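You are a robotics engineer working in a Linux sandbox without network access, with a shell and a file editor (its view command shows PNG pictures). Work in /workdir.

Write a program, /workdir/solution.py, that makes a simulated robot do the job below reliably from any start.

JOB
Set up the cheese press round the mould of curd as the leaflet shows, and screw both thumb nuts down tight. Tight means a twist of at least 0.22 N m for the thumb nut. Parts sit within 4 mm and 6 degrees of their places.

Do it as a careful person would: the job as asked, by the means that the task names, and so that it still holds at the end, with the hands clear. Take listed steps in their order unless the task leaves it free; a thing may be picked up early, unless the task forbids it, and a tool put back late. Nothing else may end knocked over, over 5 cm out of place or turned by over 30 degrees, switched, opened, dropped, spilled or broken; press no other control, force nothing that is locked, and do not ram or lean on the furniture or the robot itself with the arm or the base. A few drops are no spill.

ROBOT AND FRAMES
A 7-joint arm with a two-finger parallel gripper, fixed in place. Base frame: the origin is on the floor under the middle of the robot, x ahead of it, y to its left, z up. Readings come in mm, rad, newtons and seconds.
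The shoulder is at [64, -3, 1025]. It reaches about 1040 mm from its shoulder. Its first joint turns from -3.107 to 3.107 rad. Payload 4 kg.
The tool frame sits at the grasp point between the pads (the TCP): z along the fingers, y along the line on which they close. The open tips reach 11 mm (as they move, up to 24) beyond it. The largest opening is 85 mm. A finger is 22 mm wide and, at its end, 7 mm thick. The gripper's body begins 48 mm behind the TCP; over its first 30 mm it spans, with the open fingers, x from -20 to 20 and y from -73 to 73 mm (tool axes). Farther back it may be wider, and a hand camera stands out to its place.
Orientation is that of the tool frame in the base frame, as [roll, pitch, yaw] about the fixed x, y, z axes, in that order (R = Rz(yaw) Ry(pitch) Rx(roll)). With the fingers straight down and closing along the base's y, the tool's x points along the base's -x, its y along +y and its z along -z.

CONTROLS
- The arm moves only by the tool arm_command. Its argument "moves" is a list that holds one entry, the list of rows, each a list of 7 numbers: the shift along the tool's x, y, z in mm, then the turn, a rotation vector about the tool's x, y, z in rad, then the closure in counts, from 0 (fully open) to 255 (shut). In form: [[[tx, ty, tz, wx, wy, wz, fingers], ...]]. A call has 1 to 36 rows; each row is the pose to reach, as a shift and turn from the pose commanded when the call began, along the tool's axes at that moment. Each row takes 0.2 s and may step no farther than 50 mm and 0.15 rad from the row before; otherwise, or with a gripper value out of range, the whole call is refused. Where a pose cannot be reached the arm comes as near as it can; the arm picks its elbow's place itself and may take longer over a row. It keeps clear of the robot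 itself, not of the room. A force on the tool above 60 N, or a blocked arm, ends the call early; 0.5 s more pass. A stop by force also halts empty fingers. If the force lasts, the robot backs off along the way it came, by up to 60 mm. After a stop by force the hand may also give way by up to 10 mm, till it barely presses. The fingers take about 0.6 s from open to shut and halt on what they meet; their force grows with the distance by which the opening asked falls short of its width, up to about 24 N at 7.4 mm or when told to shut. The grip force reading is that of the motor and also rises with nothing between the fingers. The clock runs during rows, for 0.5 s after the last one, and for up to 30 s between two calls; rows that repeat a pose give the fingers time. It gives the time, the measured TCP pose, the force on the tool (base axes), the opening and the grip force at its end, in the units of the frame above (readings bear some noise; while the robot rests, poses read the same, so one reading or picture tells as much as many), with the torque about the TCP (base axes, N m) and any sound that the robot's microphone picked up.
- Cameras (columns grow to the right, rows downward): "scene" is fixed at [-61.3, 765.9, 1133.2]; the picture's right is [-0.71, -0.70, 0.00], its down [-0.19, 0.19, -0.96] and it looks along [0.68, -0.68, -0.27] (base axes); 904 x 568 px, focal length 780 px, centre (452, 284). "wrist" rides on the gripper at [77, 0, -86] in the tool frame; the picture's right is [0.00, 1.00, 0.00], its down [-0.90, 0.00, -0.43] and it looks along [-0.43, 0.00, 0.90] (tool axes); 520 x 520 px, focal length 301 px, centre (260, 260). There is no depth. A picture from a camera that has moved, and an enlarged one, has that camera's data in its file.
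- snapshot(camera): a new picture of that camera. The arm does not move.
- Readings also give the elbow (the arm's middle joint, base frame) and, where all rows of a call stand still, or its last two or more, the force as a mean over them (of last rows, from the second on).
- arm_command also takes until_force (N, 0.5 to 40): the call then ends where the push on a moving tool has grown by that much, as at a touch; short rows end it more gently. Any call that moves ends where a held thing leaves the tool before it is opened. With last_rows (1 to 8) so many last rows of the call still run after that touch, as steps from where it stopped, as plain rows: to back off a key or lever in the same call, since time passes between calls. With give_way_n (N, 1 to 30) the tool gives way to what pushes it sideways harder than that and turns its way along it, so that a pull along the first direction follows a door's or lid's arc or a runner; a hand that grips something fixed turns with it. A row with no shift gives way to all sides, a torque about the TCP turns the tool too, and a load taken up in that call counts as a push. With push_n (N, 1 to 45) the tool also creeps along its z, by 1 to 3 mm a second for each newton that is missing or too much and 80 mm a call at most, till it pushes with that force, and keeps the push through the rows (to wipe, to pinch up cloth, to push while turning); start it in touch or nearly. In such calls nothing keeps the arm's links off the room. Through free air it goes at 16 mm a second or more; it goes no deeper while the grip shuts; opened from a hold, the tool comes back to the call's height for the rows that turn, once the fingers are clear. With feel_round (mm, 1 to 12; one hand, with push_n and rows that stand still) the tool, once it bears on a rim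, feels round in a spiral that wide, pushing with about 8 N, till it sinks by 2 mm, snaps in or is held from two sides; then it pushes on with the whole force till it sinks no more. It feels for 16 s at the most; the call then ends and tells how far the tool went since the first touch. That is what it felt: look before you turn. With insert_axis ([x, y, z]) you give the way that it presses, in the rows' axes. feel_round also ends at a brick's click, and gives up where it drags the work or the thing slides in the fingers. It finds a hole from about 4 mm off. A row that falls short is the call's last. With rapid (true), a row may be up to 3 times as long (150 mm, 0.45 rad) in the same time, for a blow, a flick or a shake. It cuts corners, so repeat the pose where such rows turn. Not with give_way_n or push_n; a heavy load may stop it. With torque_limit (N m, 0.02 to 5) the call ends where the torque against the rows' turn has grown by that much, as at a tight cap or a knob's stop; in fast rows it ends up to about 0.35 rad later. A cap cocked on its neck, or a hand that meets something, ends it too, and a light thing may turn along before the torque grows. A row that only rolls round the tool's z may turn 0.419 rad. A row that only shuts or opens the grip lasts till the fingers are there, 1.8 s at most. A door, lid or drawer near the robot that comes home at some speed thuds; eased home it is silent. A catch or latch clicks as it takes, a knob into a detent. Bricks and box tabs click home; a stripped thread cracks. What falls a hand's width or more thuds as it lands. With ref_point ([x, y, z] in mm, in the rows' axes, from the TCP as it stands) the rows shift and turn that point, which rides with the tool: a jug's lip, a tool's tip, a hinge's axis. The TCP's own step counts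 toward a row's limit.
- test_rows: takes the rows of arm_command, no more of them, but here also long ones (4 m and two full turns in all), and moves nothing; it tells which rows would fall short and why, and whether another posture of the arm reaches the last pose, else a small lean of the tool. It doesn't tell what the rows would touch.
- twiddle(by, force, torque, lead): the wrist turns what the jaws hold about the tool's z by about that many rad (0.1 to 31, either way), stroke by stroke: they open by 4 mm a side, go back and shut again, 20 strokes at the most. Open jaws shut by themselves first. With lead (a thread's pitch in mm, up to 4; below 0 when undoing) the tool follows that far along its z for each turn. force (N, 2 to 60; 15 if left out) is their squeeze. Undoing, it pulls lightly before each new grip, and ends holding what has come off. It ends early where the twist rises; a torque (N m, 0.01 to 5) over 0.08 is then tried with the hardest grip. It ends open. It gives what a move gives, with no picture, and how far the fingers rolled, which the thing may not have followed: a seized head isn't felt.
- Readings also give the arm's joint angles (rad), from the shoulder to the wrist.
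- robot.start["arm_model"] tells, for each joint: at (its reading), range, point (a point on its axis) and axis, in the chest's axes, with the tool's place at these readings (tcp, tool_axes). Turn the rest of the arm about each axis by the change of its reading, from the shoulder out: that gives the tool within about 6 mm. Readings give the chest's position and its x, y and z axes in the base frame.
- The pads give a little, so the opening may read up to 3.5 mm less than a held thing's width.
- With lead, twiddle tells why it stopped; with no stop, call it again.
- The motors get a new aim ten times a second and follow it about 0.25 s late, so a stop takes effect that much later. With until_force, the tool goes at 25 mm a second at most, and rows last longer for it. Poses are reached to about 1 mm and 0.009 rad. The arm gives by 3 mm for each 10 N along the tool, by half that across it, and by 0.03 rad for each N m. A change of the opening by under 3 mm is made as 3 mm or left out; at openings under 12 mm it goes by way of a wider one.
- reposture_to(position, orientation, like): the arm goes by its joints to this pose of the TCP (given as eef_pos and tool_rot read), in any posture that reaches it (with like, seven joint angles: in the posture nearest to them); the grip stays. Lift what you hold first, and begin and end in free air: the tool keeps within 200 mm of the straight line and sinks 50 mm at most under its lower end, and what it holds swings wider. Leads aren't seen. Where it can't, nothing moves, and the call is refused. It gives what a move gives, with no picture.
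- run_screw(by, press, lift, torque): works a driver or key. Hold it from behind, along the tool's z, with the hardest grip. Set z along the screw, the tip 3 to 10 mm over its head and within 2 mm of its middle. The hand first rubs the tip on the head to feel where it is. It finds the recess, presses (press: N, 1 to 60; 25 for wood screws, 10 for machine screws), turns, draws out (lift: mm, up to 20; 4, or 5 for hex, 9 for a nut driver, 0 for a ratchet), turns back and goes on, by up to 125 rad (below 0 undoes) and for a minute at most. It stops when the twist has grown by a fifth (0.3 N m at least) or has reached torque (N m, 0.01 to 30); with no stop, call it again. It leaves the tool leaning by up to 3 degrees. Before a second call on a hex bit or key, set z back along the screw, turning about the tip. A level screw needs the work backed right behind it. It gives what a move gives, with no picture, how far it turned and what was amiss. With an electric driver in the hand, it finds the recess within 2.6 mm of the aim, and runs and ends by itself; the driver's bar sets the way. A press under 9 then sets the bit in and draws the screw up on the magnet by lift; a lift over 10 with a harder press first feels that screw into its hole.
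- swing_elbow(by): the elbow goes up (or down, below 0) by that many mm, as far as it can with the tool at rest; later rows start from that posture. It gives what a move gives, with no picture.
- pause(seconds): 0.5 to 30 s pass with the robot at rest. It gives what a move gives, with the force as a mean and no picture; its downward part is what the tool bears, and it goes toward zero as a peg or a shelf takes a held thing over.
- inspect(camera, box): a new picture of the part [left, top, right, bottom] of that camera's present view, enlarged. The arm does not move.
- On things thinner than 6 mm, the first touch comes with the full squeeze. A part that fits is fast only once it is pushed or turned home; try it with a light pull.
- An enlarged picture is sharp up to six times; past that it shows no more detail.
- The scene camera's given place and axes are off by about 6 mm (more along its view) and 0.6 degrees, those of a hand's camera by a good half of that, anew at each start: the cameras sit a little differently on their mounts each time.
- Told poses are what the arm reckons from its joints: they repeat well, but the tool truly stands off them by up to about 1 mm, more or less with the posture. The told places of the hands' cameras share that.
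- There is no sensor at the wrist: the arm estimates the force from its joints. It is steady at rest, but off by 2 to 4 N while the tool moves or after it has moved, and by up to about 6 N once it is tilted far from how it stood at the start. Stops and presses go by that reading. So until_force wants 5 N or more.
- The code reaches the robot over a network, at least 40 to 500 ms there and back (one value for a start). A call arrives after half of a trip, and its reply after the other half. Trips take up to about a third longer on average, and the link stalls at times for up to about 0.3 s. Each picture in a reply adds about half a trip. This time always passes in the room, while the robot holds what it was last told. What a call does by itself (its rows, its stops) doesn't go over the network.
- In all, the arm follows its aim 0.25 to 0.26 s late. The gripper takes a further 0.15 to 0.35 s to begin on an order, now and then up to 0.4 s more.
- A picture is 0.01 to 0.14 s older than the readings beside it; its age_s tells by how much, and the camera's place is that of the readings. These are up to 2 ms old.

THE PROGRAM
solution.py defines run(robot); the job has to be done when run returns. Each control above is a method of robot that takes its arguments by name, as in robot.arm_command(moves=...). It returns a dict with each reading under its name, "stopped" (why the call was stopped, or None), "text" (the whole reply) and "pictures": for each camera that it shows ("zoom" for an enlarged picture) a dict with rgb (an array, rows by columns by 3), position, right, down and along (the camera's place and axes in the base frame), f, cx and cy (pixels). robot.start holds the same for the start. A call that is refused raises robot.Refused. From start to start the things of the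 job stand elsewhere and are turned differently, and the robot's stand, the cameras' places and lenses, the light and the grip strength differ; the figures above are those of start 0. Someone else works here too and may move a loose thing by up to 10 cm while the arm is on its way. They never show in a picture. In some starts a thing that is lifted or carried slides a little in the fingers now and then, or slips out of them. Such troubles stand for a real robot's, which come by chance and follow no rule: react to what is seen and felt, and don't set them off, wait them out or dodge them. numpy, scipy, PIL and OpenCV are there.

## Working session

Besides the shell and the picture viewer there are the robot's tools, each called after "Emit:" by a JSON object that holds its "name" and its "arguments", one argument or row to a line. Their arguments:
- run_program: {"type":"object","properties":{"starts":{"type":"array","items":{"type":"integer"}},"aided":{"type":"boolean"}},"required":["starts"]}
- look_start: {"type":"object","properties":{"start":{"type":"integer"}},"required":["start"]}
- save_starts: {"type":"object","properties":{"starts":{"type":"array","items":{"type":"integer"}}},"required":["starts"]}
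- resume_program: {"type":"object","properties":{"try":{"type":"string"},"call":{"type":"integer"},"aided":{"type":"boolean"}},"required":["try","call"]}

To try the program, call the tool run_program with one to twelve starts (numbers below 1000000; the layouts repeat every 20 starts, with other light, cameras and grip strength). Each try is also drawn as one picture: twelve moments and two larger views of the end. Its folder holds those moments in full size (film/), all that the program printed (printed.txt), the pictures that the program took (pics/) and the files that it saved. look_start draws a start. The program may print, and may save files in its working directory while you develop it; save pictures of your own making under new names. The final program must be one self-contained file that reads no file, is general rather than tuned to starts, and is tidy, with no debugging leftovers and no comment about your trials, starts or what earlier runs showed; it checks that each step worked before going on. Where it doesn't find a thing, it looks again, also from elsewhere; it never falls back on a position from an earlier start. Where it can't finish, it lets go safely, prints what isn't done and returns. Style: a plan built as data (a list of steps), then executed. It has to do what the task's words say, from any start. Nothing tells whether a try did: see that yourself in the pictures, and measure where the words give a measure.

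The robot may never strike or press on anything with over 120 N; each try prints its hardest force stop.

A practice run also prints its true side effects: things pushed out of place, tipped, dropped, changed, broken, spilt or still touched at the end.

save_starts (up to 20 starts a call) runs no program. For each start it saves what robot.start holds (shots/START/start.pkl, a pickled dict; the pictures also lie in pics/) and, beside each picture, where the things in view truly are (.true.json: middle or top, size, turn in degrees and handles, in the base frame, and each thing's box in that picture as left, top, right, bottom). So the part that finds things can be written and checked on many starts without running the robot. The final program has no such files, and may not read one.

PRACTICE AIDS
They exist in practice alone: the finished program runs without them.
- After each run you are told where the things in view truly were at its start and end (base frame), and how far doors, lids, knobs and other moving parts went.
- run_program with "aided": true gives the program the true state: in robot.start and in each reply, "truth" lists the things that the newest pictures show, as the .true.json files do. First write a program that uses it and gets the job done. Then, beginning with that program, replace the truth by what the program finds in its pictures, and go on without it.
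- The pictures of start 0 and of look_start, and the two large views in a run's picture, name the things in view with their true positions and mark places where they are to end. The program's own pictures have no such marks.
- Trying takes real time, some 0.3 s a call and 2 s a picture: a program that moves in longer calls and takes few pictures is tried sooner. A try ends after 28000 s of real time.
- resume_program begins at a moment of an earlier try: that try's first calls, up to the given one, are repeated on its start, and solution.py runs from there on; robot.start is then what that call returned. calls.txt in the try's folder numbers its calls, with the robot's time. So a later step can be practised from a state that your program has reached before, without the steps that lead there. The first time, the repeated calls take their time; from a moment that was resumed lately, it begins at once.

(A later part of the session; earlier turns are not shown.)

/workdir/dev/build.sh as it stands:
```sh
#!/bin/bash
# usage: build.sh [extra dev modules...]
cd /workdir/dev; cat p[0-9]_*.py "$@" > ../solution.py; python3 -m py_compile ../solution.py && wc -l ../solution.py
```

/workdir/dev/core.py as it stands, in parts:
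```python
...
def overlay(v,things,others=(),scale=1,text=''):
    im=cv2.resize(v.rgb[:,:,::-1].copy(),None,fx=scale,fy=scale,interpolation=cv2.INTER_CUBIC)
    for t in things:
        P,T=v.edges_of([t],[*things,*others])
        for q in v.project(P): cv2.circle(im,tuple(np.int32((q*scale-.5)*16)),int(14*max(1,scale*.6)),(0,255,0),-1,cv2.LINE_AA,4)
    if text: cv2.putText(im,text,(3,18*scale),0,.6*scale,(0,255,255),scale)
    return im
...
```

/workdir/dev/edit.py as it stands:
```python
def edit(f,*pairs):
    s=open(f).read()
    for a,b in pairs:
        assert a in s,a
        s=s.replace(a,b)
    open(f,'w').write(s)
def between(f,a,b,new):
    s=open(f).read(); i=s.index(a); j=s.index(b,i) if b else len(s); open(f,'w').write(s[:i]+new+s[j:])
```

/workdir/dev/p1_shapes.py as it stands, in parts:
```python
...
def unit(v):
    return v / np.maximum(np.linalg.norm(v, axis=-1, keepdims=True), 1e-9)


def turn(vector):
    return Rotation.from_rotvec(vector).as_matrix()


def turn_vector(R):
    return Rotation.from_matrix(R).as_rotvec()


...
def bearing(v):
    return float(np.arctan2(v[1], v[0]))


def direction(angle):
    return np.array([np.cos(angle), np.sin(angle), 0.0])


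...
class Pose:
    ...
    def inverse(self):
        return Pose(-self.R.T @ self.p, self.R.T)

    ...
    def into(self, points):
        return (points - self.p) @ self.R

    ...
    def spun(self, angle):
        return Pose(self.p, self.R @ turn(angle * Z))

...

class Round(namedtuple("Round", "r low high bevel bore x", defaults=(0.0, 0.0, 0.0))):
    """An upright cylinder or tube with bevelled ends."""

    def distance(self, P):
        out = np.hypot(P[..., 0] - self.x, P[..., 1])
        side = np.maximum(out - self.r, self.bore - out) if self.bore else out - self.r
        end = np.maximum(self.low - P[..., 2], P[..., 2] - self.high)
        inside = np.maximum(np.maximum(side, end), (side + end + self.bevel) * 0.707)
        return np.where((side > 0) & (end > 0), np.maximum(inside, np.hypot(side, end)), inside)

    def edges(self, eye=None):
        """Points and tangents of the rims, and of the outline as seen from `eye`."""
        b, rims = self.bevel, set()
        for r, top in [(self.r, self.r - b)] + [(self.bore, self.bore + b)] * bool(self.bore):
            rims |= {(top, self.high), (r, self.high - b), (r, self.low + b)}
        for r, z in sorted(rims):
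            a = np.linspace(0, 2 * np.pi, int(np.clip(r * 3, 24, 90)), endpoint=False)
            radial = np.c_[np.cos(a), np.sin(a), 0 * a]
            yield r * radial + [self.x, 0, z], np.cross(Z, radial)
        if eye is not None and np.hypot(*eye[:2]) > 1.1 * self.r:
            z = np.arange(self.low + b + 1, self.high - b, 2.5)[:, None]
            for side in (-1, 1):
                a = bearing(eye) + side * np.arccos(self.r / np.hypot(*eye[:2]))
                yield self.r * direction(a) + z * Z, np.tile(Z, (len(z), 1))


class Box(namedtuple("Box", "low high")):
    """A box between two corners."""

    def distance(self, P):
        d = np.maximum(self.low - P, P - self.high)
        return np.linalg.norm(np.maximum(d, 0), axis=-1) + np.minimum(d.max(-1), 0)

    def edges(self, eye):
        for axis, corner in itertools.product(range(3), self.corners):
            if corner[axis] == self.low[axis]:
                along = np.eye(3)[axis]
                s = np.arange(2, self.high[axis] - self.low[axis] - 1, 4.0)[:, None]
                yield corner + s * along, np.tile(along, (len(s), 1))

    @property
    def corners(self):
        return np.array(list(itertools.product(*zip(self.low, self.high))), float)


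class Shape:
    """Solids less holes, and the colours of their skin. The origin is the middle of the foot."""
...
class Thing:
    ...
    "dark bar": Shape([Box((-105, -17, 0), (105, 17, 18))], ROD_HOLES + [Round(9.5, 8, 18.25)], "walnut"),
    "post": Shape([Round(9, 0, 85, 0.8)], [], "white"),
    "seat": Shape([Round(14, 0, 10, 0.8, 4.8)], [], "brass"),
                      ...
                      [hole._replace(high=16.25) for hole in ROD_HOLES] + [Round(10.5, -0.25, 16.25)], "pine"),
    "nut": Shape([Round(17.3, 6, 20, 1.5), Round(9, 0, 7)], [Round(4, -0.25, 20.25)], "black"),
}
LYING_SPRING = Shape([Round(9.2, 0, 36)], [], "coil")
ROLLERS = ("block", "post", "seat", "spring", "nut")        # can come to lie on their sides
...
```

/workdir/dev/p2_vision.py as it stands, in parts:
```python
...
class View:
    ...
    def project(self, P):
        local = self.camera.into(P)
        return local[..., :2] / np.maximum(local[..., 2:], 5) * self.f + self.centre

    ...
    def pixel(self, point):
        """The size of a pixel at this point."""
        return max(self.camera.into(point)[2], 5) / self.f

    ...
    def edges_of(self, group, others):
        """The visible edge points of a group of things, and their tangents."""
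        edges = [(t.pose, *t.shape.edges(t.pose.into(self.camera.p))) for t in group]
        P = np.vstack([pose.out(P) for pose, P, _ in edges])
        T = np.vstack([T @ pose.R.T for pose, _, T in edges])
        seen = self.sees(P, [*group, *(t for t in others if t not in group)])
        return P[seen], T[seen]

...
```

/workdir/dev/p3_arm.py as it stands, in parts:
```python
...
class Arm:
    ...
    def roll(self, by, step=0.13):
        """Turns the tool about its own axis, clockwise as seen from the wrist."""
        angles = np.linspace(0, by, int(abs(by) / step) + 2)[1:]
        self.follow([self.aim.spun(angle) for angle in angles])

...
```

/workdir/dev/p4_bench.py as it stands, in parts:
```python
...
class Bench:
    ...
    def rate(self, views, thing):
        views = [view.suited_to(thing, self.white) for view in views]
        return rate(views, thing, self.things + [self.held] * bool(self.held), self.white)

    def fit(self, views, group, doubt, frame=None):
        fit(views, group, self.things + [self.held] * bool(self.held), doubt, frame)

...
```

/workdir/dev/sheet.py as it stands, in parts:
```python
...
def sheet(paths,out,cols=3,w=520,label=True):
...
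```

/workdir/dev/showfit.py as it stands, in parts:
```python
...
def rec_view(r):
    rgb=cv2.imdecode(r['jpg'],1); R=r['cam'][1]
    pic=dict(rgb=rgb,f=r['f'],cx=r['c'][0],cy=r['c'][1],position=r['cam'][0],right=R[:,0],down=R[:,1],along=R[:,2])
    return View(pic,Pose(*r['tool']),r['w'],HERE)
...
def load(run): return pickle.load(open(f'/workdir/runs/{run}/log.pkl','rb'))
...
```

```bash
cd /workdir/dev && python3 - <<'EOF'
from edit import *
between('p1_shapes.py','class Round(','class Box(','''class Round(namedtuple("Round", "r low high bevel bore x lobes", defaults=(0.0, 0.0, 0.0, 0.0))):
    """An upright cylinder or tube with bevelled ends. Eight lobes may swell it by a share of its radius."""

    def distance(self, P):
        out = np.hypot(P[..., 0] - self.x, P[..., 1])
        if self.lobes:
            out = out / (1 + self.lobes * np.cos(8 * np.arctan2(P[..., 1], P[..., 0])))
        side = np.maximum(out - self.r, self.bore - out) if self.bore else out - self.r
        end = np.maximum(self.low - P[..., 2], P[..., 2] - self.high)
        inside = np.maximum(np.maximum(side, end), (side + end + self.bevel) * 0.707)
        return np.where((side > 0) & (end > 0), np.maximum(inside, np.hypot(side, end)), inside)

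    def edges(self, eye=None):
        """Points and tangents of the rims, and of the outline as seen from `eye`."""
        b, rims = self.bevel, set()
        for r, top in [(self.r, self.r - b)] + [(self.bore, self.bore + b)] * bool(self.bore):
            rims |= {(top, self.high), (r, self.high - b), (r, self.low + b)}
        for r, z in sorted(rims):
            a = np.linspace(0, 2 * np.pi, int(np.clip(r * 3, 24, 90)), endpoint=False)[:, None]
            ring = np.hstack([np.cos(a), np.sin(a), 0 * a]) * (1 + self.lobes * np.cos(8 * a))
            yield r * ring + [self.x, 0, z], unit(np.roll(ring, -1, 0) - np.roll(ring, 1, 0))
        if eye is not None and np.hypot(*eye[:2]) > 1.1 * self.r:
            z = np.arange(self.low + b + 1, self.high - b, 2.5)[:, None]
            for side in (-1, 1):
                a = bearing(eye) + side * np.arccos(self.r / np.hypot(*eye[:2]))
                yield self.r * direction(a) + z * Z, np.tile(Z, (len(z), 1))


''')
edit('p1_shapes.py',
('''Shape([Round(9, 0, 85, 0.8)], [], "white"),''','''Shape([Round(9, 0, 85, 0.8), *(Round(9, stripe, stripe + 5) for stripe in (60, 67, 74))], [], "white"),'''),
('''[Round(4, -0.25, 20.25)], "black"),
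''','''[Round(4, -0.25, 20.25)], "black"),
    "lobed nut": Shape([Round(17.3, 6, 20, 1.5, lobes=0.04)], [Round(4, -0.25, 20.25, lobes=0.04)], "black"),
'''))
EOF
cat > t46.py <<'EOF'
from t30 import *
def lobed(v,t,O,white,d=(1.5,1.5,2,.01,.04,.06)):
    R=[Thing('lobed nut',t.pose.spun(a)) for a in np.arange(6)*np.pi/24]
    for r in R: fit([v],[r],O,list(d),Pose(r.middle,r.pose.R*0+v.tool.R))
    Q={r:rate([v],r,O,white) for r in R}; r=max(Q,key=Q.get); return r,Q[r]
if __name__=='__main__':
  ims=[]
  for run in('025_start41','025_start49','025_start43','025_start45'):
    L=load(run)
    for r in L['fits']:
        if r['who']=='measure_hold' and r['group'][0][0]=='nut':
            v=rec_view(r); t=TT(r['after'])[0]; O=TT(r['others']); t0=time.time(); n,q=lobed(v,t,O,L['white'])
            f=lambda t:(v.tool.into(t.pose.p),round(np.degrees(np.arcsin((v.tool.R.T@t.pose.R)[0,2])),1))
            print(run,r['step'],*f(t),'->',*f(n),'%.2f'%q.edges,round(time.time()-t0,1))
            if len(ims)<3:
                v.rgb=np.uint8(255*(v.rgb/255.)**.45); im=overlay(v,[n],(),3); c=np.int32(v.project(t.middle)*3); h=int(26/v.pixel(t.middle)*3)
                ims.append(cv2.resize(im[max(c[1]-h,0):c[1]+h,c[0]-h:c[0]+h],(440,440),interpolation=cv2.INTER_AREA))
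  sheet(ims,'/workdir/v/f.png',3,440)
  for run in('025_start48','025_start51','025_start43','025_start45','025_start49'):
    L=load(run); r=[r for r in L['fits'] if r['who']=='measure_hold' and r['step']=='post'][0]; v=rec_view(r); t=TT(r['group'])[0]; p0=t.pose
    fit([v],[t],TT(r['others']),r['doubt'],Pose(*r['frame'])); print(run,'post',(t.pose.p-p0.p)@v.tool.R,np.degrees(turn_vector(t.pose.R@p0.R.T))@v.tool.R,'%.2f'%rate([v],t,[],L['white']).edges)
EOF
python3 t46.py
```

```text
025_start41 nut 1 [ 0.12 -0.53 31.69] -0.1 -> [ 0.21 -0.6  31.54] -0.0 0.79 0.9
025_start41 nut 2 [-2.78 -0.58 34.15] 11.4 -> [-2.29 -0.88 34.22] 10.5 0.74 0.9
025_start49 nut 1 [ 1.52 -0.23 30.28] -1.0 -> [ 1.5  -0.34 30.31] -0.7 0.78 0.8
025_start49 nut 2 [-4.57 -0.65 32.4 ] 25.6 -> [-5.42 -0.47 33.95] 25.7 0.81 0.7
025_start49 nut 2 [-5.29  0.34 33.08] 25.7 -> [-5.8   0.39 34.14] 25.9 0.82 0.7
025_start49 nut 2 [-5.41 -0.34 32.8 ] 25.5 -> [-5.82 -0.33 33.79] 25.7 0.81 0.8
025_start49 nut 2 [-5.09 -0.2  32.6 ] 25.8 -> [-5.73 -0.16 33.83] 25.9 0.81 0.9
025_start49 nut 2 [-4.41 -1.   32.4 ] 25.7 -> [-4.95 -0.91 33.54] 25.8 0.81 0.8
025_start43 nut 1 [ 0.41 -0.01 31.21] -0.4 -> [ 0.21 -0.03 31.51] -0.4 0.79 0.9
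025_start43 nut 2 [-1.78  0.04 32.41] 9.7 -> [-2.24  0.21 33.15] 9.5 0.84 0.9
025_start45 nut 1 [-0.5  -0.39 31.05] 0.1 -> [-0.4  -0.5  31.26] 0.2 0.80 0.9
025_start45 nut 2 [-0.59  0.61 31.66] 9.5 -> [-0.93  0.94 32.32] 9.0 0.72 0.8
025_start48 post [ 0.54  0.13 -1.65] [-0.62 -0.12 -0.02] 0.70
025_start51 post [ 0.11 -0.23 -1.03] [ 0.54  0.08 -0.01] 0.68
025_start43 post [ 1.09  0.32 -1.31] [-0.43  0.1  -0.03] 0.60
025_start45 post [ 0.32  0.57 -1.47] [ 0.22 -0.13  0.03] 0.69
025_start49 post [ 0.62 -0.83 -0.93] [ 0.31 -0.04  0.02] 0.68
```

View /workdir/v/f.png

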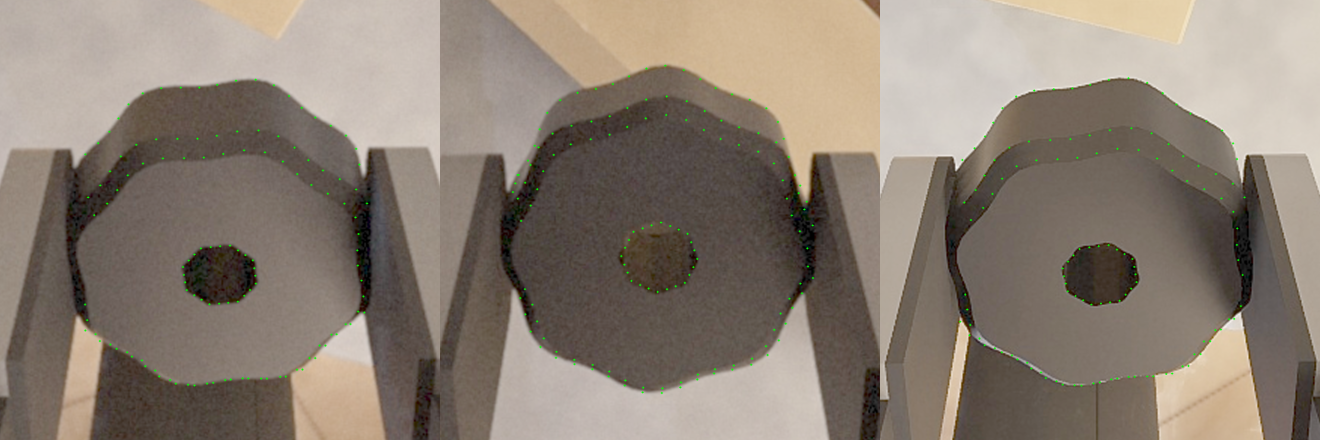

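```bash
cd /workdir/dev && cat > t47.py <<'EOF'
from t30 import *
ims=[]
for run,ns in(('025_start49',(99,102,105,108,111)),('025_start41',(91,))):
    L=load(run)
    for n in ns:
        r=L['fits'][n]; v=rec_view(r); t=TT(r['after'])[0]; tip=t.pose.out(179*Z); print(run,n,tip,'f',round(v.f),'pix %.2f'%v.pixel(tip),'cam in tool',v.tool.into(v.camera.p),np.degrees(turn_vector(v.tool.R.T@v.camera.R)),'tool',v.tool.p)
        im=overlay(v,[t],TT(r['others']),1); S=8; c=v.project(tip); h=int(10/v.pixel(tip)); x0,y0=np.int32(c)-h
        im=cv2.resize(v.rgb[y0:y0+2*h,x0:x0+2*h,::-1].copy(),None,fx=S,fy=S,interpolation=cv2.INTER_CUBIC)
        P,T=v.edges_of([t],TT(r['others']))
        for q in v.project(P): cv2.circle(im,tuple(np.int32((q-[x0,y0])*S)),2,(0,255,0),-1)
        ims.append(im)
sheet(ims,'/workdir/v/f.png',6,220)
EOF
python3 t47.py
```

```text
025_start49 99 [656.1  200.99 957.  ] f 774 pix 0.23 cam in tool [ 76.69  -0.36 -87.52] [-19.8  -19.94  88.71] tool [ 630.   190.3 1026.6]
025_start49 102 [655.83 201.21 957.  ] f 763 pix 0.24 cam in tool [ 76.79   0.43 -87.36] [-19.95 -20.    88.72] tool [ 628.4  190.3 1024.9]
025_start49 105 [655.51 201.03 957.  ] f 766 pix 0.24 cam in tool [ 76.62  -0.38 -87.95] [-19.9  -19.91  88.66] tool [ 628.3  190.2 1024.6]
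025_start49 108 [656.22 201.28 957.  ] f 766 pix 0.23 cam in tool [ 76.74   0.06 -87.49] [-19.87 -20.08  88.68] tool [ 629.2  190.4 1024.9]
025_start49 111 [655.79 201.18 957.  ] f 766 pix 0.24 cam in tool [ 77.24  -0.86 -88.04] [-19.78 -19.94  88.6 ] tool [ 628.2  190.2 1024.4]
025_start41 91 [665.44 353.47 957.  ] f 774 pix 0.23 cam in tool [ 80.08  -0.61 -89.37] [-19.87 -19.74  88.68] tool [ 646.   340.7 1025.6]
```

View /workdir/v/f.png

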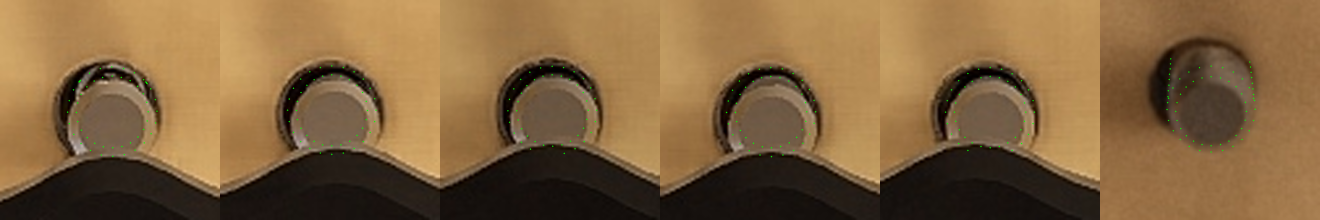

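```bash
cd /workdir/dev && cat > d_noise.py <<'EOF'

def run(robot):
    np.set_printoptions(precision=2,suppress=True,linewidth=200)
    rng=np.random.default_rng(0); E=[];C=[];RE=[];RC=[]
    r=robot.arm_command(moves=[[[-30*k,-10*k,4*k,0,0,0,0] for k in range(1,9)]]); print(list(r.keys()),list(r['pictures']))
    for n in range(14):
        d=rng.uniform(-25,25,3)
        robot.arm_command(moves=[[[*d,0,0,0,0]]])
        r=robot.arm_command(moves=[[[*(-d*k/6),0,0,0,0] for k in range(1,7)]])
        s=robot.snapshot(camera='wrist'); p=s['pictures']['wrist']
        T=Pose(np.array(r['eef_pos']),Rotation.from_euler('xyz',r['tool_rot']).as_matrix())
        K=Pose(np.array(p['position']),Rotation.from_matrix(np.array([p[k] for k in('right','down','along')]).T).as_matrix())
        if n==0: M=T.inverse()@K; T0=T
        T2=K@M.inverse(); E.append(np.r_[T.p-T0.p,1000*turn_vector(T.R@T0.R.T)]); C.append(np.r_[T2.p-T0.p,1000*turn_vector(T2.R@T0.R.T)])
        if n<8: print(E[-1],C[-1],s.get('eef_pos'))
    print('sd reading',np.std(E,0),'camera',np.std(C,0),'diff',np.std(np.subtract(E,C),0)); print(p['position'],p['right'],p['along'])
EOF
./build.sh d_noise.py
```

```text
1381 ../solution.py
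```

Emit:
{"name": "run_program", "arguments": {
  "starts": [0]
}}

```text
start 0: the program ran to its end; ended at 39 s after 43 calls; force stops 0; side effects: none; picture: runs/026_start0/film.png
truly, at the start (base frame, mm): cheese press base middle [619.0, 179.0, 848.0], turned -90.0 degrees; gauge post middle [573.0, -189.0, 782.0], turned -105.0 degrees; whey pan middle [656.0, 408.0, 749.0], turned 170.0 degrees; cheese mould middle [485.0, 371.0, 776.0], turned 168.0 degrees; follower disc middle [653.0, -59.0, 753.0], turned 46.0 degrees; pusher block middle [495.0, -157.0, 760.0], turned 106.0 degrees; dark press bar middle [438.0, 156.0, 749.0], turned -96.0 degrees; pale top bar middle [507.0, 129.0, 748.0], turned -90.0 degrees; brass spring seat middle [437.0, -72.0, 745.0], turned 82.0 degrees; coil spring middle [725.0, 26.0, 758.0], turned 30.0 degrees; brass spring seat middle [558.0, -101.0, 745.0], turned -103.0 degrees; coil spring middle [487.0, -73.0, 758.0], turned 9.0 degrees; thumb nut middle [721.0, -165.0, 750.0], turned -151.0 degrees; thumb nut middle [502.0, -242.0, 750.0], turned -138.0 degrees
truly, at the end (base frame, mm): cheese press base middle [619.0, 179.0, 848.0], turned -90.0 degrees; gauge post middle [573.0, -189.0, 782.0], turned -105.0 degrees; whey pan middle [656.0, 408.0, 749.0], turned 170.0 degrees; cheese mould middle [485.0, 371.0, 776.0], turned 168.0 degrees; follower disc middle [653.0, -59.0, 753.0], turned 46.0 degrees; pusher block middle [495.0, -157.0, 760.0], turned 106.0 degrees; dark press bar middle [438.0, 156.0, 749.0], turned -96.0 degrees; pale top bar middle [507.0, 129.0, 748.0], turned -90.0 degrees; brass spring seat middle [437.0, -72.0, 745.0], turned 82.0 degrees; coil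 spring middle [725.0, 26.0, 758.0], turned 30.0 degrees; brass spring seat middle [558.0, -101.0, 745.0], turned -103.0 degrees; coil spring middle [487.0, -73.0, 758.0], turned 9.0 degrees; thumb nut middle [721.0, -165.0, 750.0], turned -151.0 degrees; thumb nut middle [502.0, -242.0, 750.0], turned -138.0 degrees; leaflet middle [917.0, 208.0, 873.0], turned -80.0 degrees
['stopped', 'text', 'time_s', 'eef_pos', 'tool_rot', 'wrist_force', 'wrist_torque', 'grip_width', 'grip_force', 'joint angles', 'elbow', "joints allow a turn about the tool's z of", 'chest position', 'chest axes', 'pictures'] []
[0. 0. 0. 0. 0. 0.] [ 0. -0.  0. -0. -0.  0.] None
[ 0.    0.1   0.    2.19 -2.    0.01] [ 0.33 -0.13  0.42  0.94 -1.52 -0.2 ] None
[-0.6  -0.6  -0.1   2.19  0.    0.  ] [-0.04 -0.87 -0.15  0.91 -0.67 -0.58] None
[ 0.1  -0.3   0.6   2.19  0.    0.  ] [ 0.73 -0.22  0.62  0.74 -0.31 -1.03] None
[-0.1 -0.2 -0.1  0.   0.   0. ] [ 0.38 -0.5   0.17  0.26 -0.89 -0.24] None
[-0.4  -0.4   0.4   2.19  1.   -1.  ] [ 0.45 -0.54  0.74  1.29 -1.79 -0.63] None
[-0.6  -0.3   0.    1.19  1.   -1.  ] [-0.22 -0.61  0.37  0.23 -0.89 -0.36] None
[-0.4  -0.8   0.7   2.19  1.   -1.  ] [-0.17 -0.78  0.92  0.56 -1.56 -0.39] None
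sd reading [0.26 0.33 0.28 0.78 0.82 0.48] camera [0.27 0.32 0.29 0.37 0.52 0.23] diff [0.22 0.13 0.14 0.57 0.93 0.55]
[ 445.6  282.  1056.3] [-0.  1.  0.] [ 0.43  0.   -0.9 ]
```

```bash
cd /workdir/dev && cat > t48.py <<'EOF'
from t30 import *
import glob,os,collections
W=collections.defaultdict(list)
for d in sorted(glob.glob('/workdir/runs/025_start*')):
    run=os.path.basename(d); L=load(run); A=[]; seen=set(); who=[]
    for r in L['fits']:
        if r['call'] in seen: continue
        seen.add(r['call']); T=Pose(*r['tool']); K=T.inverse()@Pose(*r['cam']); A.append(np.r_[K.p,1000*turn_vector(K.R@turn(np.radians([-19.9,-19.9,88.7])).T)]); who.append(r['who'])
    A=np.array(A); A-=np.median(A,0); print(run,len(A),A.std(0),np.abs(A).max(0))
    for w,a in zip(who,A): W[w].append(a)
for w in W: print(w,len(W[w]),np.mean(W[w],0),np.std(W[w],0))
EOF
python3 t48.py
```

```text
025_start40 18 [0.32 0.54 0.32 0.61 0.91 0.63] [0.66 1.01 0.58 1.58 2.1  1.44]
025_start41 75 [0.32 0.4  0.38 0.9  1.59 0.85] [0.91 1.19 1.68 2.74 4.12 3.55]
025_start42 46 [0.43 0.35 0.36 0.82 0.81 0.91] [1.02 1.03 0.84 1.73 1.74 2.88]
025_start43 74 [0.41 0.45 0.28 1.2  1.06 0.66] [1.12 1.26 0.75 4.74 4.23 1.65]
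025_start44 40 [0.4  0.26 0.24 1.1  1.11 0.92] [1.   0.69 0.6  4.15 3.22 1.88]
025_start45 91 [0.47 0.6  0.41 1.13 1.14 0.82] [1.14 1.69 1.31 5.68 2.7  2.15]
025_start46 100 [0.39 0.4  0.31 0.82 0.89 0.64] [1.07 1.2  1.08 2.89 2.36 1.84]
025_start47 33 [0.45 0.42 0.39 0.97 1.05 0.68] [0.83 0.94 1.   3.74 2.36 1.39]
025_start48 27 [0.28 0.47 0.46 0.77 0.86 0.79] [0.53 1.32 1.48 2.58 2.04 1.8 ]
025_start49 82 [0.29 0.42 0.35 1.01 1.08 0.71] [0.74 0.94 0.97 2.55 2.63 1.75]
025_start50 48 [0.58 0.39 0.31 1.03 1.39 0.64] [1.12 0.7  0.7  2.06 3.06 1.68]
025_start51 34 [0.32 0.53 0.38 1.16 0.81 0.78] [0.84 1.32 1.04 2.18 1.99 1.69]
confirm 276 [-0.07  0.03 -0.05 -0.05  0.18 -0.02] [0.44 0.46 0.31 0.87 1.12 0.71]
measure_hold 164 [-0.01  0.11  0.01  0.3  -0.13  0.04] [0.42 0.44 0.35 1.05 1.13 0.69]
follow_press 157 [ 0.09 -0.15  0.11 -0.16 -0.15 -0.17] [0.26 0.38 0.3  0.98 0.94 0.85]
measure_goal 30 [-0.24  0.19 -0.03 -0.03 -0.22  0.28] [0.63 0.67 0.42 1.77 1.81 0.83]
turn_nut 41 [-0.03 -0.02  0.26 -0.38  0.14  0.25] [0.22 0.23 0.54 0.68 1.02 0.75]
```

```bash
cd /workdir/dev && cat > d_noise.py <<'EOF'

def run(robot):
    np.set_printoptions(precision=1,suppress=True,linewidth=200,floatmode='fixed')
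    rng=np.random.default_rng(1); f=open('log.txt','w')
    robot.arm_command(moves=[[[-30*k,10*k,0,0,0,0,0] for k in range(1,11)]]); S={}
    def tool(r): return np.array(r['eef_pos'])
    def cam(): return np.array(robot.snapshot(camera='wrist')['pictures']['wrist']['position'])
    for n in range(16):
        d=unit(rng.normal(size=3))*[56,56,20]; rows=2 if n%2 else 12
        robot.arm_command(moves=[[[*(d/2),0,0,0,0],[*d,0,0,0,0]]])
        r=robot.arm_command(moves=[[[*(-d*k/rows),0,0,0,0] for k in range(1,rows+1)]])
        seq=[tool(r),cam()]
        for t in(.5,.5,2): seq+=[tool(robot.pause(seconds=t)),cam()]
        S.setdefault(rows,[]).append(seq)
    for rows,A in S.items():
        A=np.array(A); B=np.vstack(list(S.values())); A[:,0::2]-=B[:,-2].mean(0); A[:,1::2]-=B[:,-1].mean(0)
        print(rows,'rms',[round(float(x),2) for x in np.sqrt((A**2).mean((0,2)))],file=f)
        for a in A[:4]: print(*a,file=f)
    f.close()
EOF
./build.sh d_noise.py
```

```text
1384 ../solution.py
```

Emit:
{"name": "run_program", "arguments": {
  "starts": [9]
}}

```text
start 9: the program ran to its end; ended at 136 s after 145 calls; force stops 0; side effects: none; picture: runs/027_start9/film.png
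truly, at the start (base frame, mm): cheese press base middle [644.0, 117.0, 848.0], turned -98.0 degrees; gauge post middle [635.0, -182.0, 782.0], turned -57.0 degrees; whey pan middle [665.0, 350.0, 749.0], turned -95.0 degrees; cheese mould middle [509.0, 349.0, 776.0], turned -153.0 degrees; follower disc middle [668.0, -283.0, 753.0], turned -125.0 degrees; pusher block middle [550.0, -163.0, 760.0], turned 55.0 degrees; dark press bar middle [441.0, 110.0, 749.0], turned -92.0 degrees; pale top bar middle [512.0, 66.0, 748.0], turned -93.0 degrees; brass spring seat middle [623.0, -102.0, 745.0], turned -147.0 degrees; coil spring middle [421.0, -81.0, 758.0], turned 75.0 degrees; brass spring seat middle [575.0, -46.0, 745.0], turned 83.0 degrees; coil spring middle [465.0, -77.0, 758.0], turned 125.0 degrees; thumb nut middle [702.0, -83.0, 750.0], turned -43.0 degrees; thumb nut middle [837.0, -131.0, 750.0], turned -120.0 degrees; leaflet middle [476.0, -615.0, 873.0], turned 90.0 degrees
truly, at the end (base frame, mm): cheese press base middle [644.0, 117.0, 848.0], turned -98.0 degrees; gauge post middle [635.0, -182.0, 782.0], turned -57.0 degrees; whey pan middle [665.0, 350.0, 749.0], turned -95.0 degrees; cheese mould middle [509.0, 349.0, 776.0], turned -153.0 degrees; follower disc middle [668.0, -283.0, 753.0], turned -125.0 degrees; pusher block middle [550.0, -163.0, 760.0], turned 55.0 degrees; dark press bar middle [441.0, 110.0, 749.0], turned -92.0 degrees; pale top bar middle [512.0, 66.0, 748.0], turned -93.0 degrees; brass spring seat middle [623.0, -102.0, 745.0], turned -147.0 degrees; coil spring middle [421.0, -81.0, 758.0], turned 75.0 degrees; brass spring seat middle [575.0, -46.0, 745.0], turned 83.0 degrees; coil spring middle [465.0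, -77.0, 758.0], turned 125.0 degrees; thumb nut middle [702.0, -83.0, 750.0], turned -43.0 degrees; thumb nut middle [837.0, -131.0, 750.0], turned -120.0 degrees; salve tin middle [830.0, -295.0, 749.0], turned 90.0 degrees; green mailer right lid wing middle [704.0, -492.0, 741.0], turned to 0.0 degrees (shut 90.0, open 0.0)
truly, parts that move: green mailer right lid wing turns from 90 (shut) to 0 (open) degrees: 0 at the start, 0 to 0 on the way, 0 at the end
```

```bash
cat /workdir/runs/027_start9/log.txt
```

```text
12 rms [12.74, 12.77, 12.72, 12.78, 12.72, 12.78, 12.72, 12.78]
[53.4 20.4  1.2] [53.7 19.4  1.6] [53.3 20.4  1.2] [53.7 19.5  1.8] [53.3 20.4  1.1] [53.7 19.5  1.7] [53.3 20.4  1.1] [53.7 19.5  1.7]
[14.2 -5.6  4.5] [14.3 -5.8  4.4] [14.4 -5.2  4.3] [14.5 -5.7  4.3] [14.4 -5.2  4.4] [14.5 -5.7  4.4] [14.4 -5.2  4.4] [14.5 -5.7  4.4]
[-8.0  0.2 -0.8] [-8.0 -0.0 -0.9] [-7.9 -0.1 -1.4] [-7.9 -0.1 -1.3] [-7.9 -0.1 -1.3] [-7.9 -0.1 -1.2] [-7.9 -0.1 -1.3] [-7.9 -0.1 -1.2]
[-8.4 -0.6 -0.4] [-8.6 -0.2 -0.8] [-8.0 -0.8 -1.0] [-8.4 -0.4 -1.3] [-8.1 -0.8 -0.8] [-8.4 -0.4 -1.2] [-8.1 -0.8 -0.9] [-8.4 -0.4 -1.2]
2 rms [6.18, 6.19, 6.15, 6.21, 6.15, 6.21, 6.16, 6.21]
[14.3 -4.1  5.3] [13.8 -5.0  5.6] [14.3 -4.8  4.6] [14.5 -5.0  4.6] [14.3 -4.8  4.7] [14.4 -5.0  4.8] [14.3 -4.8  4.7] [14.4 -5.0  4.7]
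[14.5 -4.9  3.9] [14.4 -5.5  3.9] [14.3 -4.9  4.4] [14.1 -5.4  4.4] [14.3 -4.9  4.3] [14.1 -5.4  4.3] [14.3 -4.9  4.3] [14.1 -5.4  4.3]
[-8.7 -0.9 -1.9] [-8.5 -1.3 -1.4] [-8.6 -0.4 -1.6] [-8.7 -0.8 -1.5] [-8.6 -0.4 -1.7] [-8.7 -0.8 -1.6] [-8.6 -0.6 -1.7] [-8.7 -0.8 -1.6]
[-8.3 -0.8 -1.0] [-8.6 -0.7 -1.3] [-8.3 -0.6 -0.8] [-8.6 -0.4 -1.0] [-8.3 -0.6 -0.9] [-8.6 -0.4 -1.1] [-8.3 -0.6 -0.9] [-8.6 -0.4 -1.1]
```

```bash
cd /workdir/dev && sed -i 's/\[-30\*k,10\*k,0,0,0,0,0\] for k in range(1,11)/[-30*k,-25*k,3*k,0,0,0,0] for k in range(1,10)/' d_noise.py && ./build.sh d_noise.py
```

```text
1384 ../solution.py
```

Emit:
{"name": "run_program", "arguments": {
  "starts": [9]
}}

```text
start 9: the program ran to its end; ended at 142 s after 145 calls; force stops 0; side effects: none; picture: runs/028_start9/film.png
truly, at the start (base frame, mm): cheese press base middle [644.0, 117.0, 848.0], turned -98.0 degrees; gauge post middle [635.0, -182.0, 782.0], turned -57.0 degrees; whey pan middle [665.0, 350.0, 749.0], turned -95.0 degrees; cheese mould middle [509.0, 349.0, 776.0], turned -153.0 degrees; follower disc middle [668.0, -283.0, 753.0], turned -125.0 degrees; pusher block middle [550.0, -163.0, 760.0], turned 55.0 degrees; dark press bar middle [441.0, 110.0, 749.0], turned -92.0 degrees; pale top bar middle [512.0, 66.0, 748.0], turned -93.0 degrees; brass spring seat middle [623.0, -102.0, 745.0], turned -147.0 degrees; coil spring middle [421.0, -81.0, 758.0], turned 75.0 degrees; brass spring seat middle [575.0, -46.0, 745.0], turned 83.0 degrees; coil spring middle [465.0, -77.0, 758.0], turned 125.0 degrees; thumb nut middle [702.0, -83.0, 750.0], turned -43.0 degrees; thumb nut middle [837.0, -131.0, 750.0], turned -120.0 degrees; leaflet middle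 [476.0, -615.0, 873.0], turned 90.0 degrees
truly, at the end (base frame, mm): cheese press base middle [644.0, 117.0, 848.0], turned -98.0 degrees; gauge post middle [635.0, -182.0, 782.0], turned -57.0 degrees; whey pan middle [665.0, 350.0, 749.0], turned -95.0 degrees; cheese mould middle [509.0, 349.0, 776.0], turned -153.0 degrees; follower disc middle [668.0, -283.0, 753.0], turned -125.0 degrees; pusher block middle [550.0, -163.0, 760.0], turned 55.0 degrees; dark press bar middle [441.0, 110.0, 749.0], turned -92.0 degrees; pale top bar middle [512.0, 66.0, 748.0], turned -93.0 degrees; brass spring seat middle [623.0, -102.0, 745.0], turned -147.0 degrees; coil spring middle [421.0, -81.0, 758.0], turned 75.0 degrees; brass spring seat middle [575.0, -46.0, 745.0], turned 83.0 degrees; coil spring middle [465.0, -77.0, 758.0], turned 125.0 degrees; thumb nut middle [702.0, -83.0, 750.0], turned -43.0 degrees; thumb nut middle [837.0, -131.0, 750.0], turned -120.0 degrees; leaflet middle [476.0, -615.0, 873.0], turned 90.0 degrees; green mailer right lid wing middle [704.0, -492.0, 741.0], turned to 0.0 degrees (shut 90.0, open 0.0)
truly, parts that move: green mailer right lid wing turns from 90 (shut) to 0 (open) degrees: 0 at the start, 0 to 0 on the way, 0 at the end; green mailer tuck flap turns from 90 (shut) to 0 (open) degrees: -0 at the start, -0 to -0 on the way, -0 at the end
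```

```bash
cat /workdir/runs/028_start9/log.txt
```

```text
12 rms [14.41, 14.67, 14.44, 14.67, 14.44, 14.67, 14.45, 14.65]
[56.9  9.7  4.5] [57.5  9.6  5.0] [57.0  9.9  4.1] [57.6  9.6  4.5] [57.0  9.9  4.2] [57.6  9.6  4.6] [57.0  9.9  4.2] [57.5  9.6  4.6]
[25.4 -9.5  7.8] [26.1 -9.7  8.1] [25.6 -9.2  7.7] [26.2 -9.5  8.1] [25.6 -9.2  7.7] [26.2 -9.5  8.1] [25.6 -9.3  7.7] [26.2 -9.5  8.1]
[-6.2 -1.3 -0.8] [-6.5 -0.9 -0.5] [-6.2 -1.6 -1.3] [-6.5 -1.2 -1.0] [-6.2 -1.5 -1.2] [-6.5 -1.2 -0.9] [-6.2 -1.5 -1.2] [-6.5 -1.2 -0.9]
[-6.8 -1.1 -1.0] [-6.9 -1.6 -1.3] [-6.8 -1.5 -1.5] [-6.8 -1.8 -1.6] [-6.8 -1.5 -1.3] [-6.9 -1.8 -1.5] [-6.8 -1.5 -1.4] [-6.9 -1.8 -1.5]
2 rms [10.09, 10.29, 10.1, 10.33, 10.12, 10.33, 10.11, 10.33]
[25.8 -8.5  7.4] [26.1 -9.2  7.9] [25.9 -8.7  7.3] [26.5 -9.1  7.7] [25.9 -8.7  7.5] [26.5 -9.1  7.8] [25.9 -8.7  7.4] [26.5 -9.1  7.8]
[25.2 -9.1  6.7] [25.7 -9.2  7.0] [25.2 -9.1  7.0] [25.8 -9.2  7.4] [25.3 -9.2  6.8] [25.8 -9.2  7.3] [25.3 -9.2  6.9] [25.8 -9.2  7.3]
[-7.0 -1.1 -1.7] [-6.8 -1.2 -1.6] [-7.2 -0.9 -1.4] [-7.3 -0.9 -1.6] [-7.2 -1.0 -1.5] [-7.3 -1.0 -1.7] [-7.2 -1.0 -1.5] [-7.3 -1.0 -1.7]
[-7.0 -1.7 -2.2] [-7.5 -2.3 -2.3] [-7.5 -2.2 -1.7] [-7.5 -2.0 -1.8] [-7.5 -2.2 -1.8] [-7.5 -2.0 -1.9] [-7.5 -2.2 -1.8] [-7.5 -2.0 -1.9]
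```

```bash
cd /workdir/runs/028_start9; head -14 calls.txt | cut -c1-220
```

```text
1 1.8 s arm_command
2 4.0 s arm_command
3 7.0 s arm_command
4 7.1 s snapshot
5 8.2 s pause
6 8.2 s snapshot
7 9.3 s pause
8 9.4 s snapshot
9 12.0 s pause
10 12.1 s snapshot
11 15.3 s arm_command
12 16.5 s arm_command
13 16.5 s snapshot
14 17.6 s pause
```

```bash
cd /workdir/dev && cat > d_feel.py <<'EOF'

def run(robot):
    def show(tag,r): print(tag,r['time_s'],r['stopped'],r['eef_pos'],r['wrist_force'],r['grip_width'],[l for l in r['text'].split('\n') if ':' not in l[:22] or 'fe' in l[:8]][:4])
    R=Rotation.from_euler('xyz',robot.start['tool_rot']).as_matrix(); down=R.T@-Z
    show('start',robot.start)
    show('feel',robot.arm_command(moves=[[[0,0,0,0,0,0,255]]*2],push_n=8,feel_round=3,insert_axis=down.tolist()))
    show('rest',robot.pause(seconds=.5))
    show('pull',robot.arm_command(moves=[[[*(-down*k*.7),0,0,0,255] for k in range(1,16)]],until_force=7))
    show('rest',robot.pause(seconds=.5))
EOF
./build.sh d_feel.py
```

```text
1374 ../solution.py
```

Emit:
{"name": "resume_program", "arguments": {
  "try": "025_start41",
  "call": 338
}}

```text
start 41: the program ran to its end; ended at 631 s after 4 calls; force stops 0; side effects: press nut0 is still touched; picture: runs/029_start41/film.png
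truly, at the start (base frame, mm): cheese press base middle [649.0, 269.0, 848.0], turned -101.0 degrees; gauge post middle [514.0, 47.0, 782.0], turned -116.0 degrees; whey pan middle [695.0, 535.0, 749.0], turned 170.0 degrees; cheese mould middle [493.0, 556.0, 776.0], turned -16.0 degrees; follower disc middle [751.0, 3.0, 753.0], turned 93.0 degrees; pusher block middle [576.0, -133.0, 760.0], turned 146.0 degrees; dark press bar middle [448.0, 327.0, 749.0], turned -93.0 degrees; pale top bar middle [516.0, 247.0, 748.0], turned -88.0 degrees; brass spring seat middle [850.0, -26.0, 745.0], turned -32.0 degrees; coil spring middle [743.0, 93.0, 758.0], turned 95.0 degrees; brass spring seat middle [460.0, 52.0, 745.0], turned -12.0 degrees; coil spring middle [407.0, 164.0, 758.0], turned 62.0 degrees; thumb nut middle [502.0, -45.0, 750.0], turned 101.0 degrees; thumb nut middle [583.0, 63.0, 750.0], turned 73.0 degrees
truly, at the end (base frame, mm): cheese press base middle [645.0, 272.0, 848.0], turned -103.0 degrees; gauge post middle [645.0, 273.0, 917.0], turned -100.0 degrees; whey pan middle [645.0, 273.0, 775.0], turned 163.0 degrees; cheese mould middle [645.0, 273.0, 806.0], turned 45.0 degrees; follower disc middle [646.0, 273.0, 832.0], turned 80.0 degrees; pusher block middle [645.0, 273.0, 847.0], turned 163.0 degrees; dark press bar middle [645.0, 273.0, 876.0], turned -103.0 degrees; pale top bar middle [645.0, 273.0, 939.0], turned -103.0 degrees; brass spring seat middle [665.0, 355.0, 890.0], turned -14.0 degrees; coil spring middle [628.0, 190.0, 913.0], turned 144.0 degrees; brass spring seat middle [626.0, 190.0, 890.0], turned 124.0 degrees; thumb nut middle [665.0, 354.0, 974.0], turned -152.0 degrees; thumb nut middle [626.0, 189.0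, 964.0], turned 90.0 degrees; leaflet middle [915.0, 367.0, 873.0], turned -80.0 degrees
truly, parts that move: green mailer right lid wing turns from 90 (shut) to 0 (open) degrees: 0 at the start, 0 to 0 on the way, 0 at the end
start 614.1 None [662.8, 350.8, 989.7] [-2.0, 1.6, 1.2] 36.0 ["joints allow a turn about the tool's z of: [3.316, -3.142]"]
feel 625.3 stopped in row 2: it sank and bears again, or is held from two sides; the commanded pose is now the measured one [660.2, 352.1, 986.5] [-3.5, 1.5, 1.2] 35.6 ["joints allow a turn about the tool's z of: [3.316, -3.316]", 'the tool went since the first touch: [-2.5, 1.4, -3.3]']
rest 626.5 None [660.2, 352.1, 986.5] [-4.6, 1.8, 0.6] 35.6 []
pull 630.1 None [661.0, 351.2, 997.0] [-2.8, 1.4, -0.7] 35.6 ["joints allow a turn about the tool's z of: [3.316, -3.316]"]
rest 631.2 None [661.1, 351.2, 996.9] [-2.8, 1.3, -0.6] 35.6 []
```

Emit:
{"name": "resume_program", "arguments": {
  "try": "025_start41",
  "call": 317
}}

```text
start 41: the program ran to its end; ended at 595 s after 4 calls; force stops 0; side effects: press nut1 is still touched; picture: runs/030_start41/film.png
truly, at the start (base frame, mm): cheese press base middle [649.0, 269.0, 848.0], turned -101.0 degrees; gauge post middle [514.0, 47.0, 782.0], turned -116.0 degrees; whey pan middle [695.0, 535.0, 749.0], turned 170.0 degrees; cheese mould middle [493.0, 556.0, 776.0], turned -16.0 degrees; follower disc middle [751.0, 3.0, 753.0], turned 93.0 degrees; pusher block middle [576.0, -133.0, 760.0], turned 146.0 degrees; dark press bar middle [448.0, 327.0, 749.0], turned -93.0 degrees; pale top bar middle [516.0, 247.0, 748.0], turned -88.0 degrees; brass spring seat middle [850.0, -26.0, 745.0], turned -32.0 degrees; coil spring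 middle [743.0, 93.0, 758.0], turned 95.0 degrees; brass spring seat middle [460.0, 52.0, 745.0], turned -12.0 degrees; coil spring middle [407.0, 164.0, 758.0], turned 62.0 degrees; thumb nut middle [502.0, -45.0, 750.0], turned 101.0 degrees; thumb nut middle [583.0, 63.0, 750.0], turned 73.0 degrees
truly, at the end (base frame, mm): cheese press base middle [645.0, 261.0, 848.0], turned -100.0 degrees; gauge post middle [645.0, 262.0, 917.0], turned -96.0 degrees; whey pan middle [644.0, 261.0, 775.0], turned 166.0 degrees; cheese mould middle [645.0, 262.0, 806.0], turned 48.0 degrees; follower disc middle [646.0, 262.0, 832.0], turned 83.0 degrees; pusher block middle [645.0, 262.0, 847.0], turned 166.0 degrees; dark press bar middle [645.0, 262.0, 876.0], turned -100.0 degrees; pale top bar middle [645.0, 262.0, 939.0], turned -100.0 degrees; brass spring seat middle [661.0, 345.0, 890.0], turned -11.0 degrees; coil spring middle [632.0, 178.0, 913.0], turned 147.0 degrees; brass spring seat middle [631.0, 178.0, 890.0], turned 127.0 degrees; thumb nut middle [502.0, -45.0, 750.0], turned 101.0 degrees; thumb nut middle [631.0, 177.0, 964.0], turned 91.0 degrees; leaflet middle [915.0, 367.0, 873.0], turned -80.0 degrees; salve tin middle [830.0, -95.0, 749.0], turned 90.0 degrees
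truly, parts that move: green mailer right lid wing turns from 90 (shut) to 0 (open) degrees: 0 at the start, 0 to 0 on the way, 0 at the end
start 578.0 stopped in row 13: the force on the tool changed by as much as was asked; the commanded pose now lies on the row's line, as far along as the tool got [632.1, 185.4, 985.1] [-4.4, 0.5, 0.3] 34.7 ["joints allow a turn about the tool's z of: [3.316, -3.491]"]
feel 590.0 None [632.0, 176.8, 985.3] [-5.8, 5.6, -0.1] 34.7 ["joints allow a turn about the tool's z of: [3.316, -3.491]", 'the tool went since the first touch: [-0.1, -8.7, 0.2]']
rest 591.1 None [631.9, 176.8, 985.3] [-5.9, 5.8, -0.3] 34.7 []
pull 593.5 stopped in row 9: the force on the tool changed by as much as was asked; the commanded pose now lies on the row's line, as far along as the tool got [630.8, 177.0, 984.9] [-5.0, 0.4, 0.0] 34.7 ["joints allow a turn about the tool's z of: [3.316, -3.491]"]
rest 594.6 None [630.8, 177.0, 984.9] [-4.5, 0.3, -0.8] 34.7 []
```

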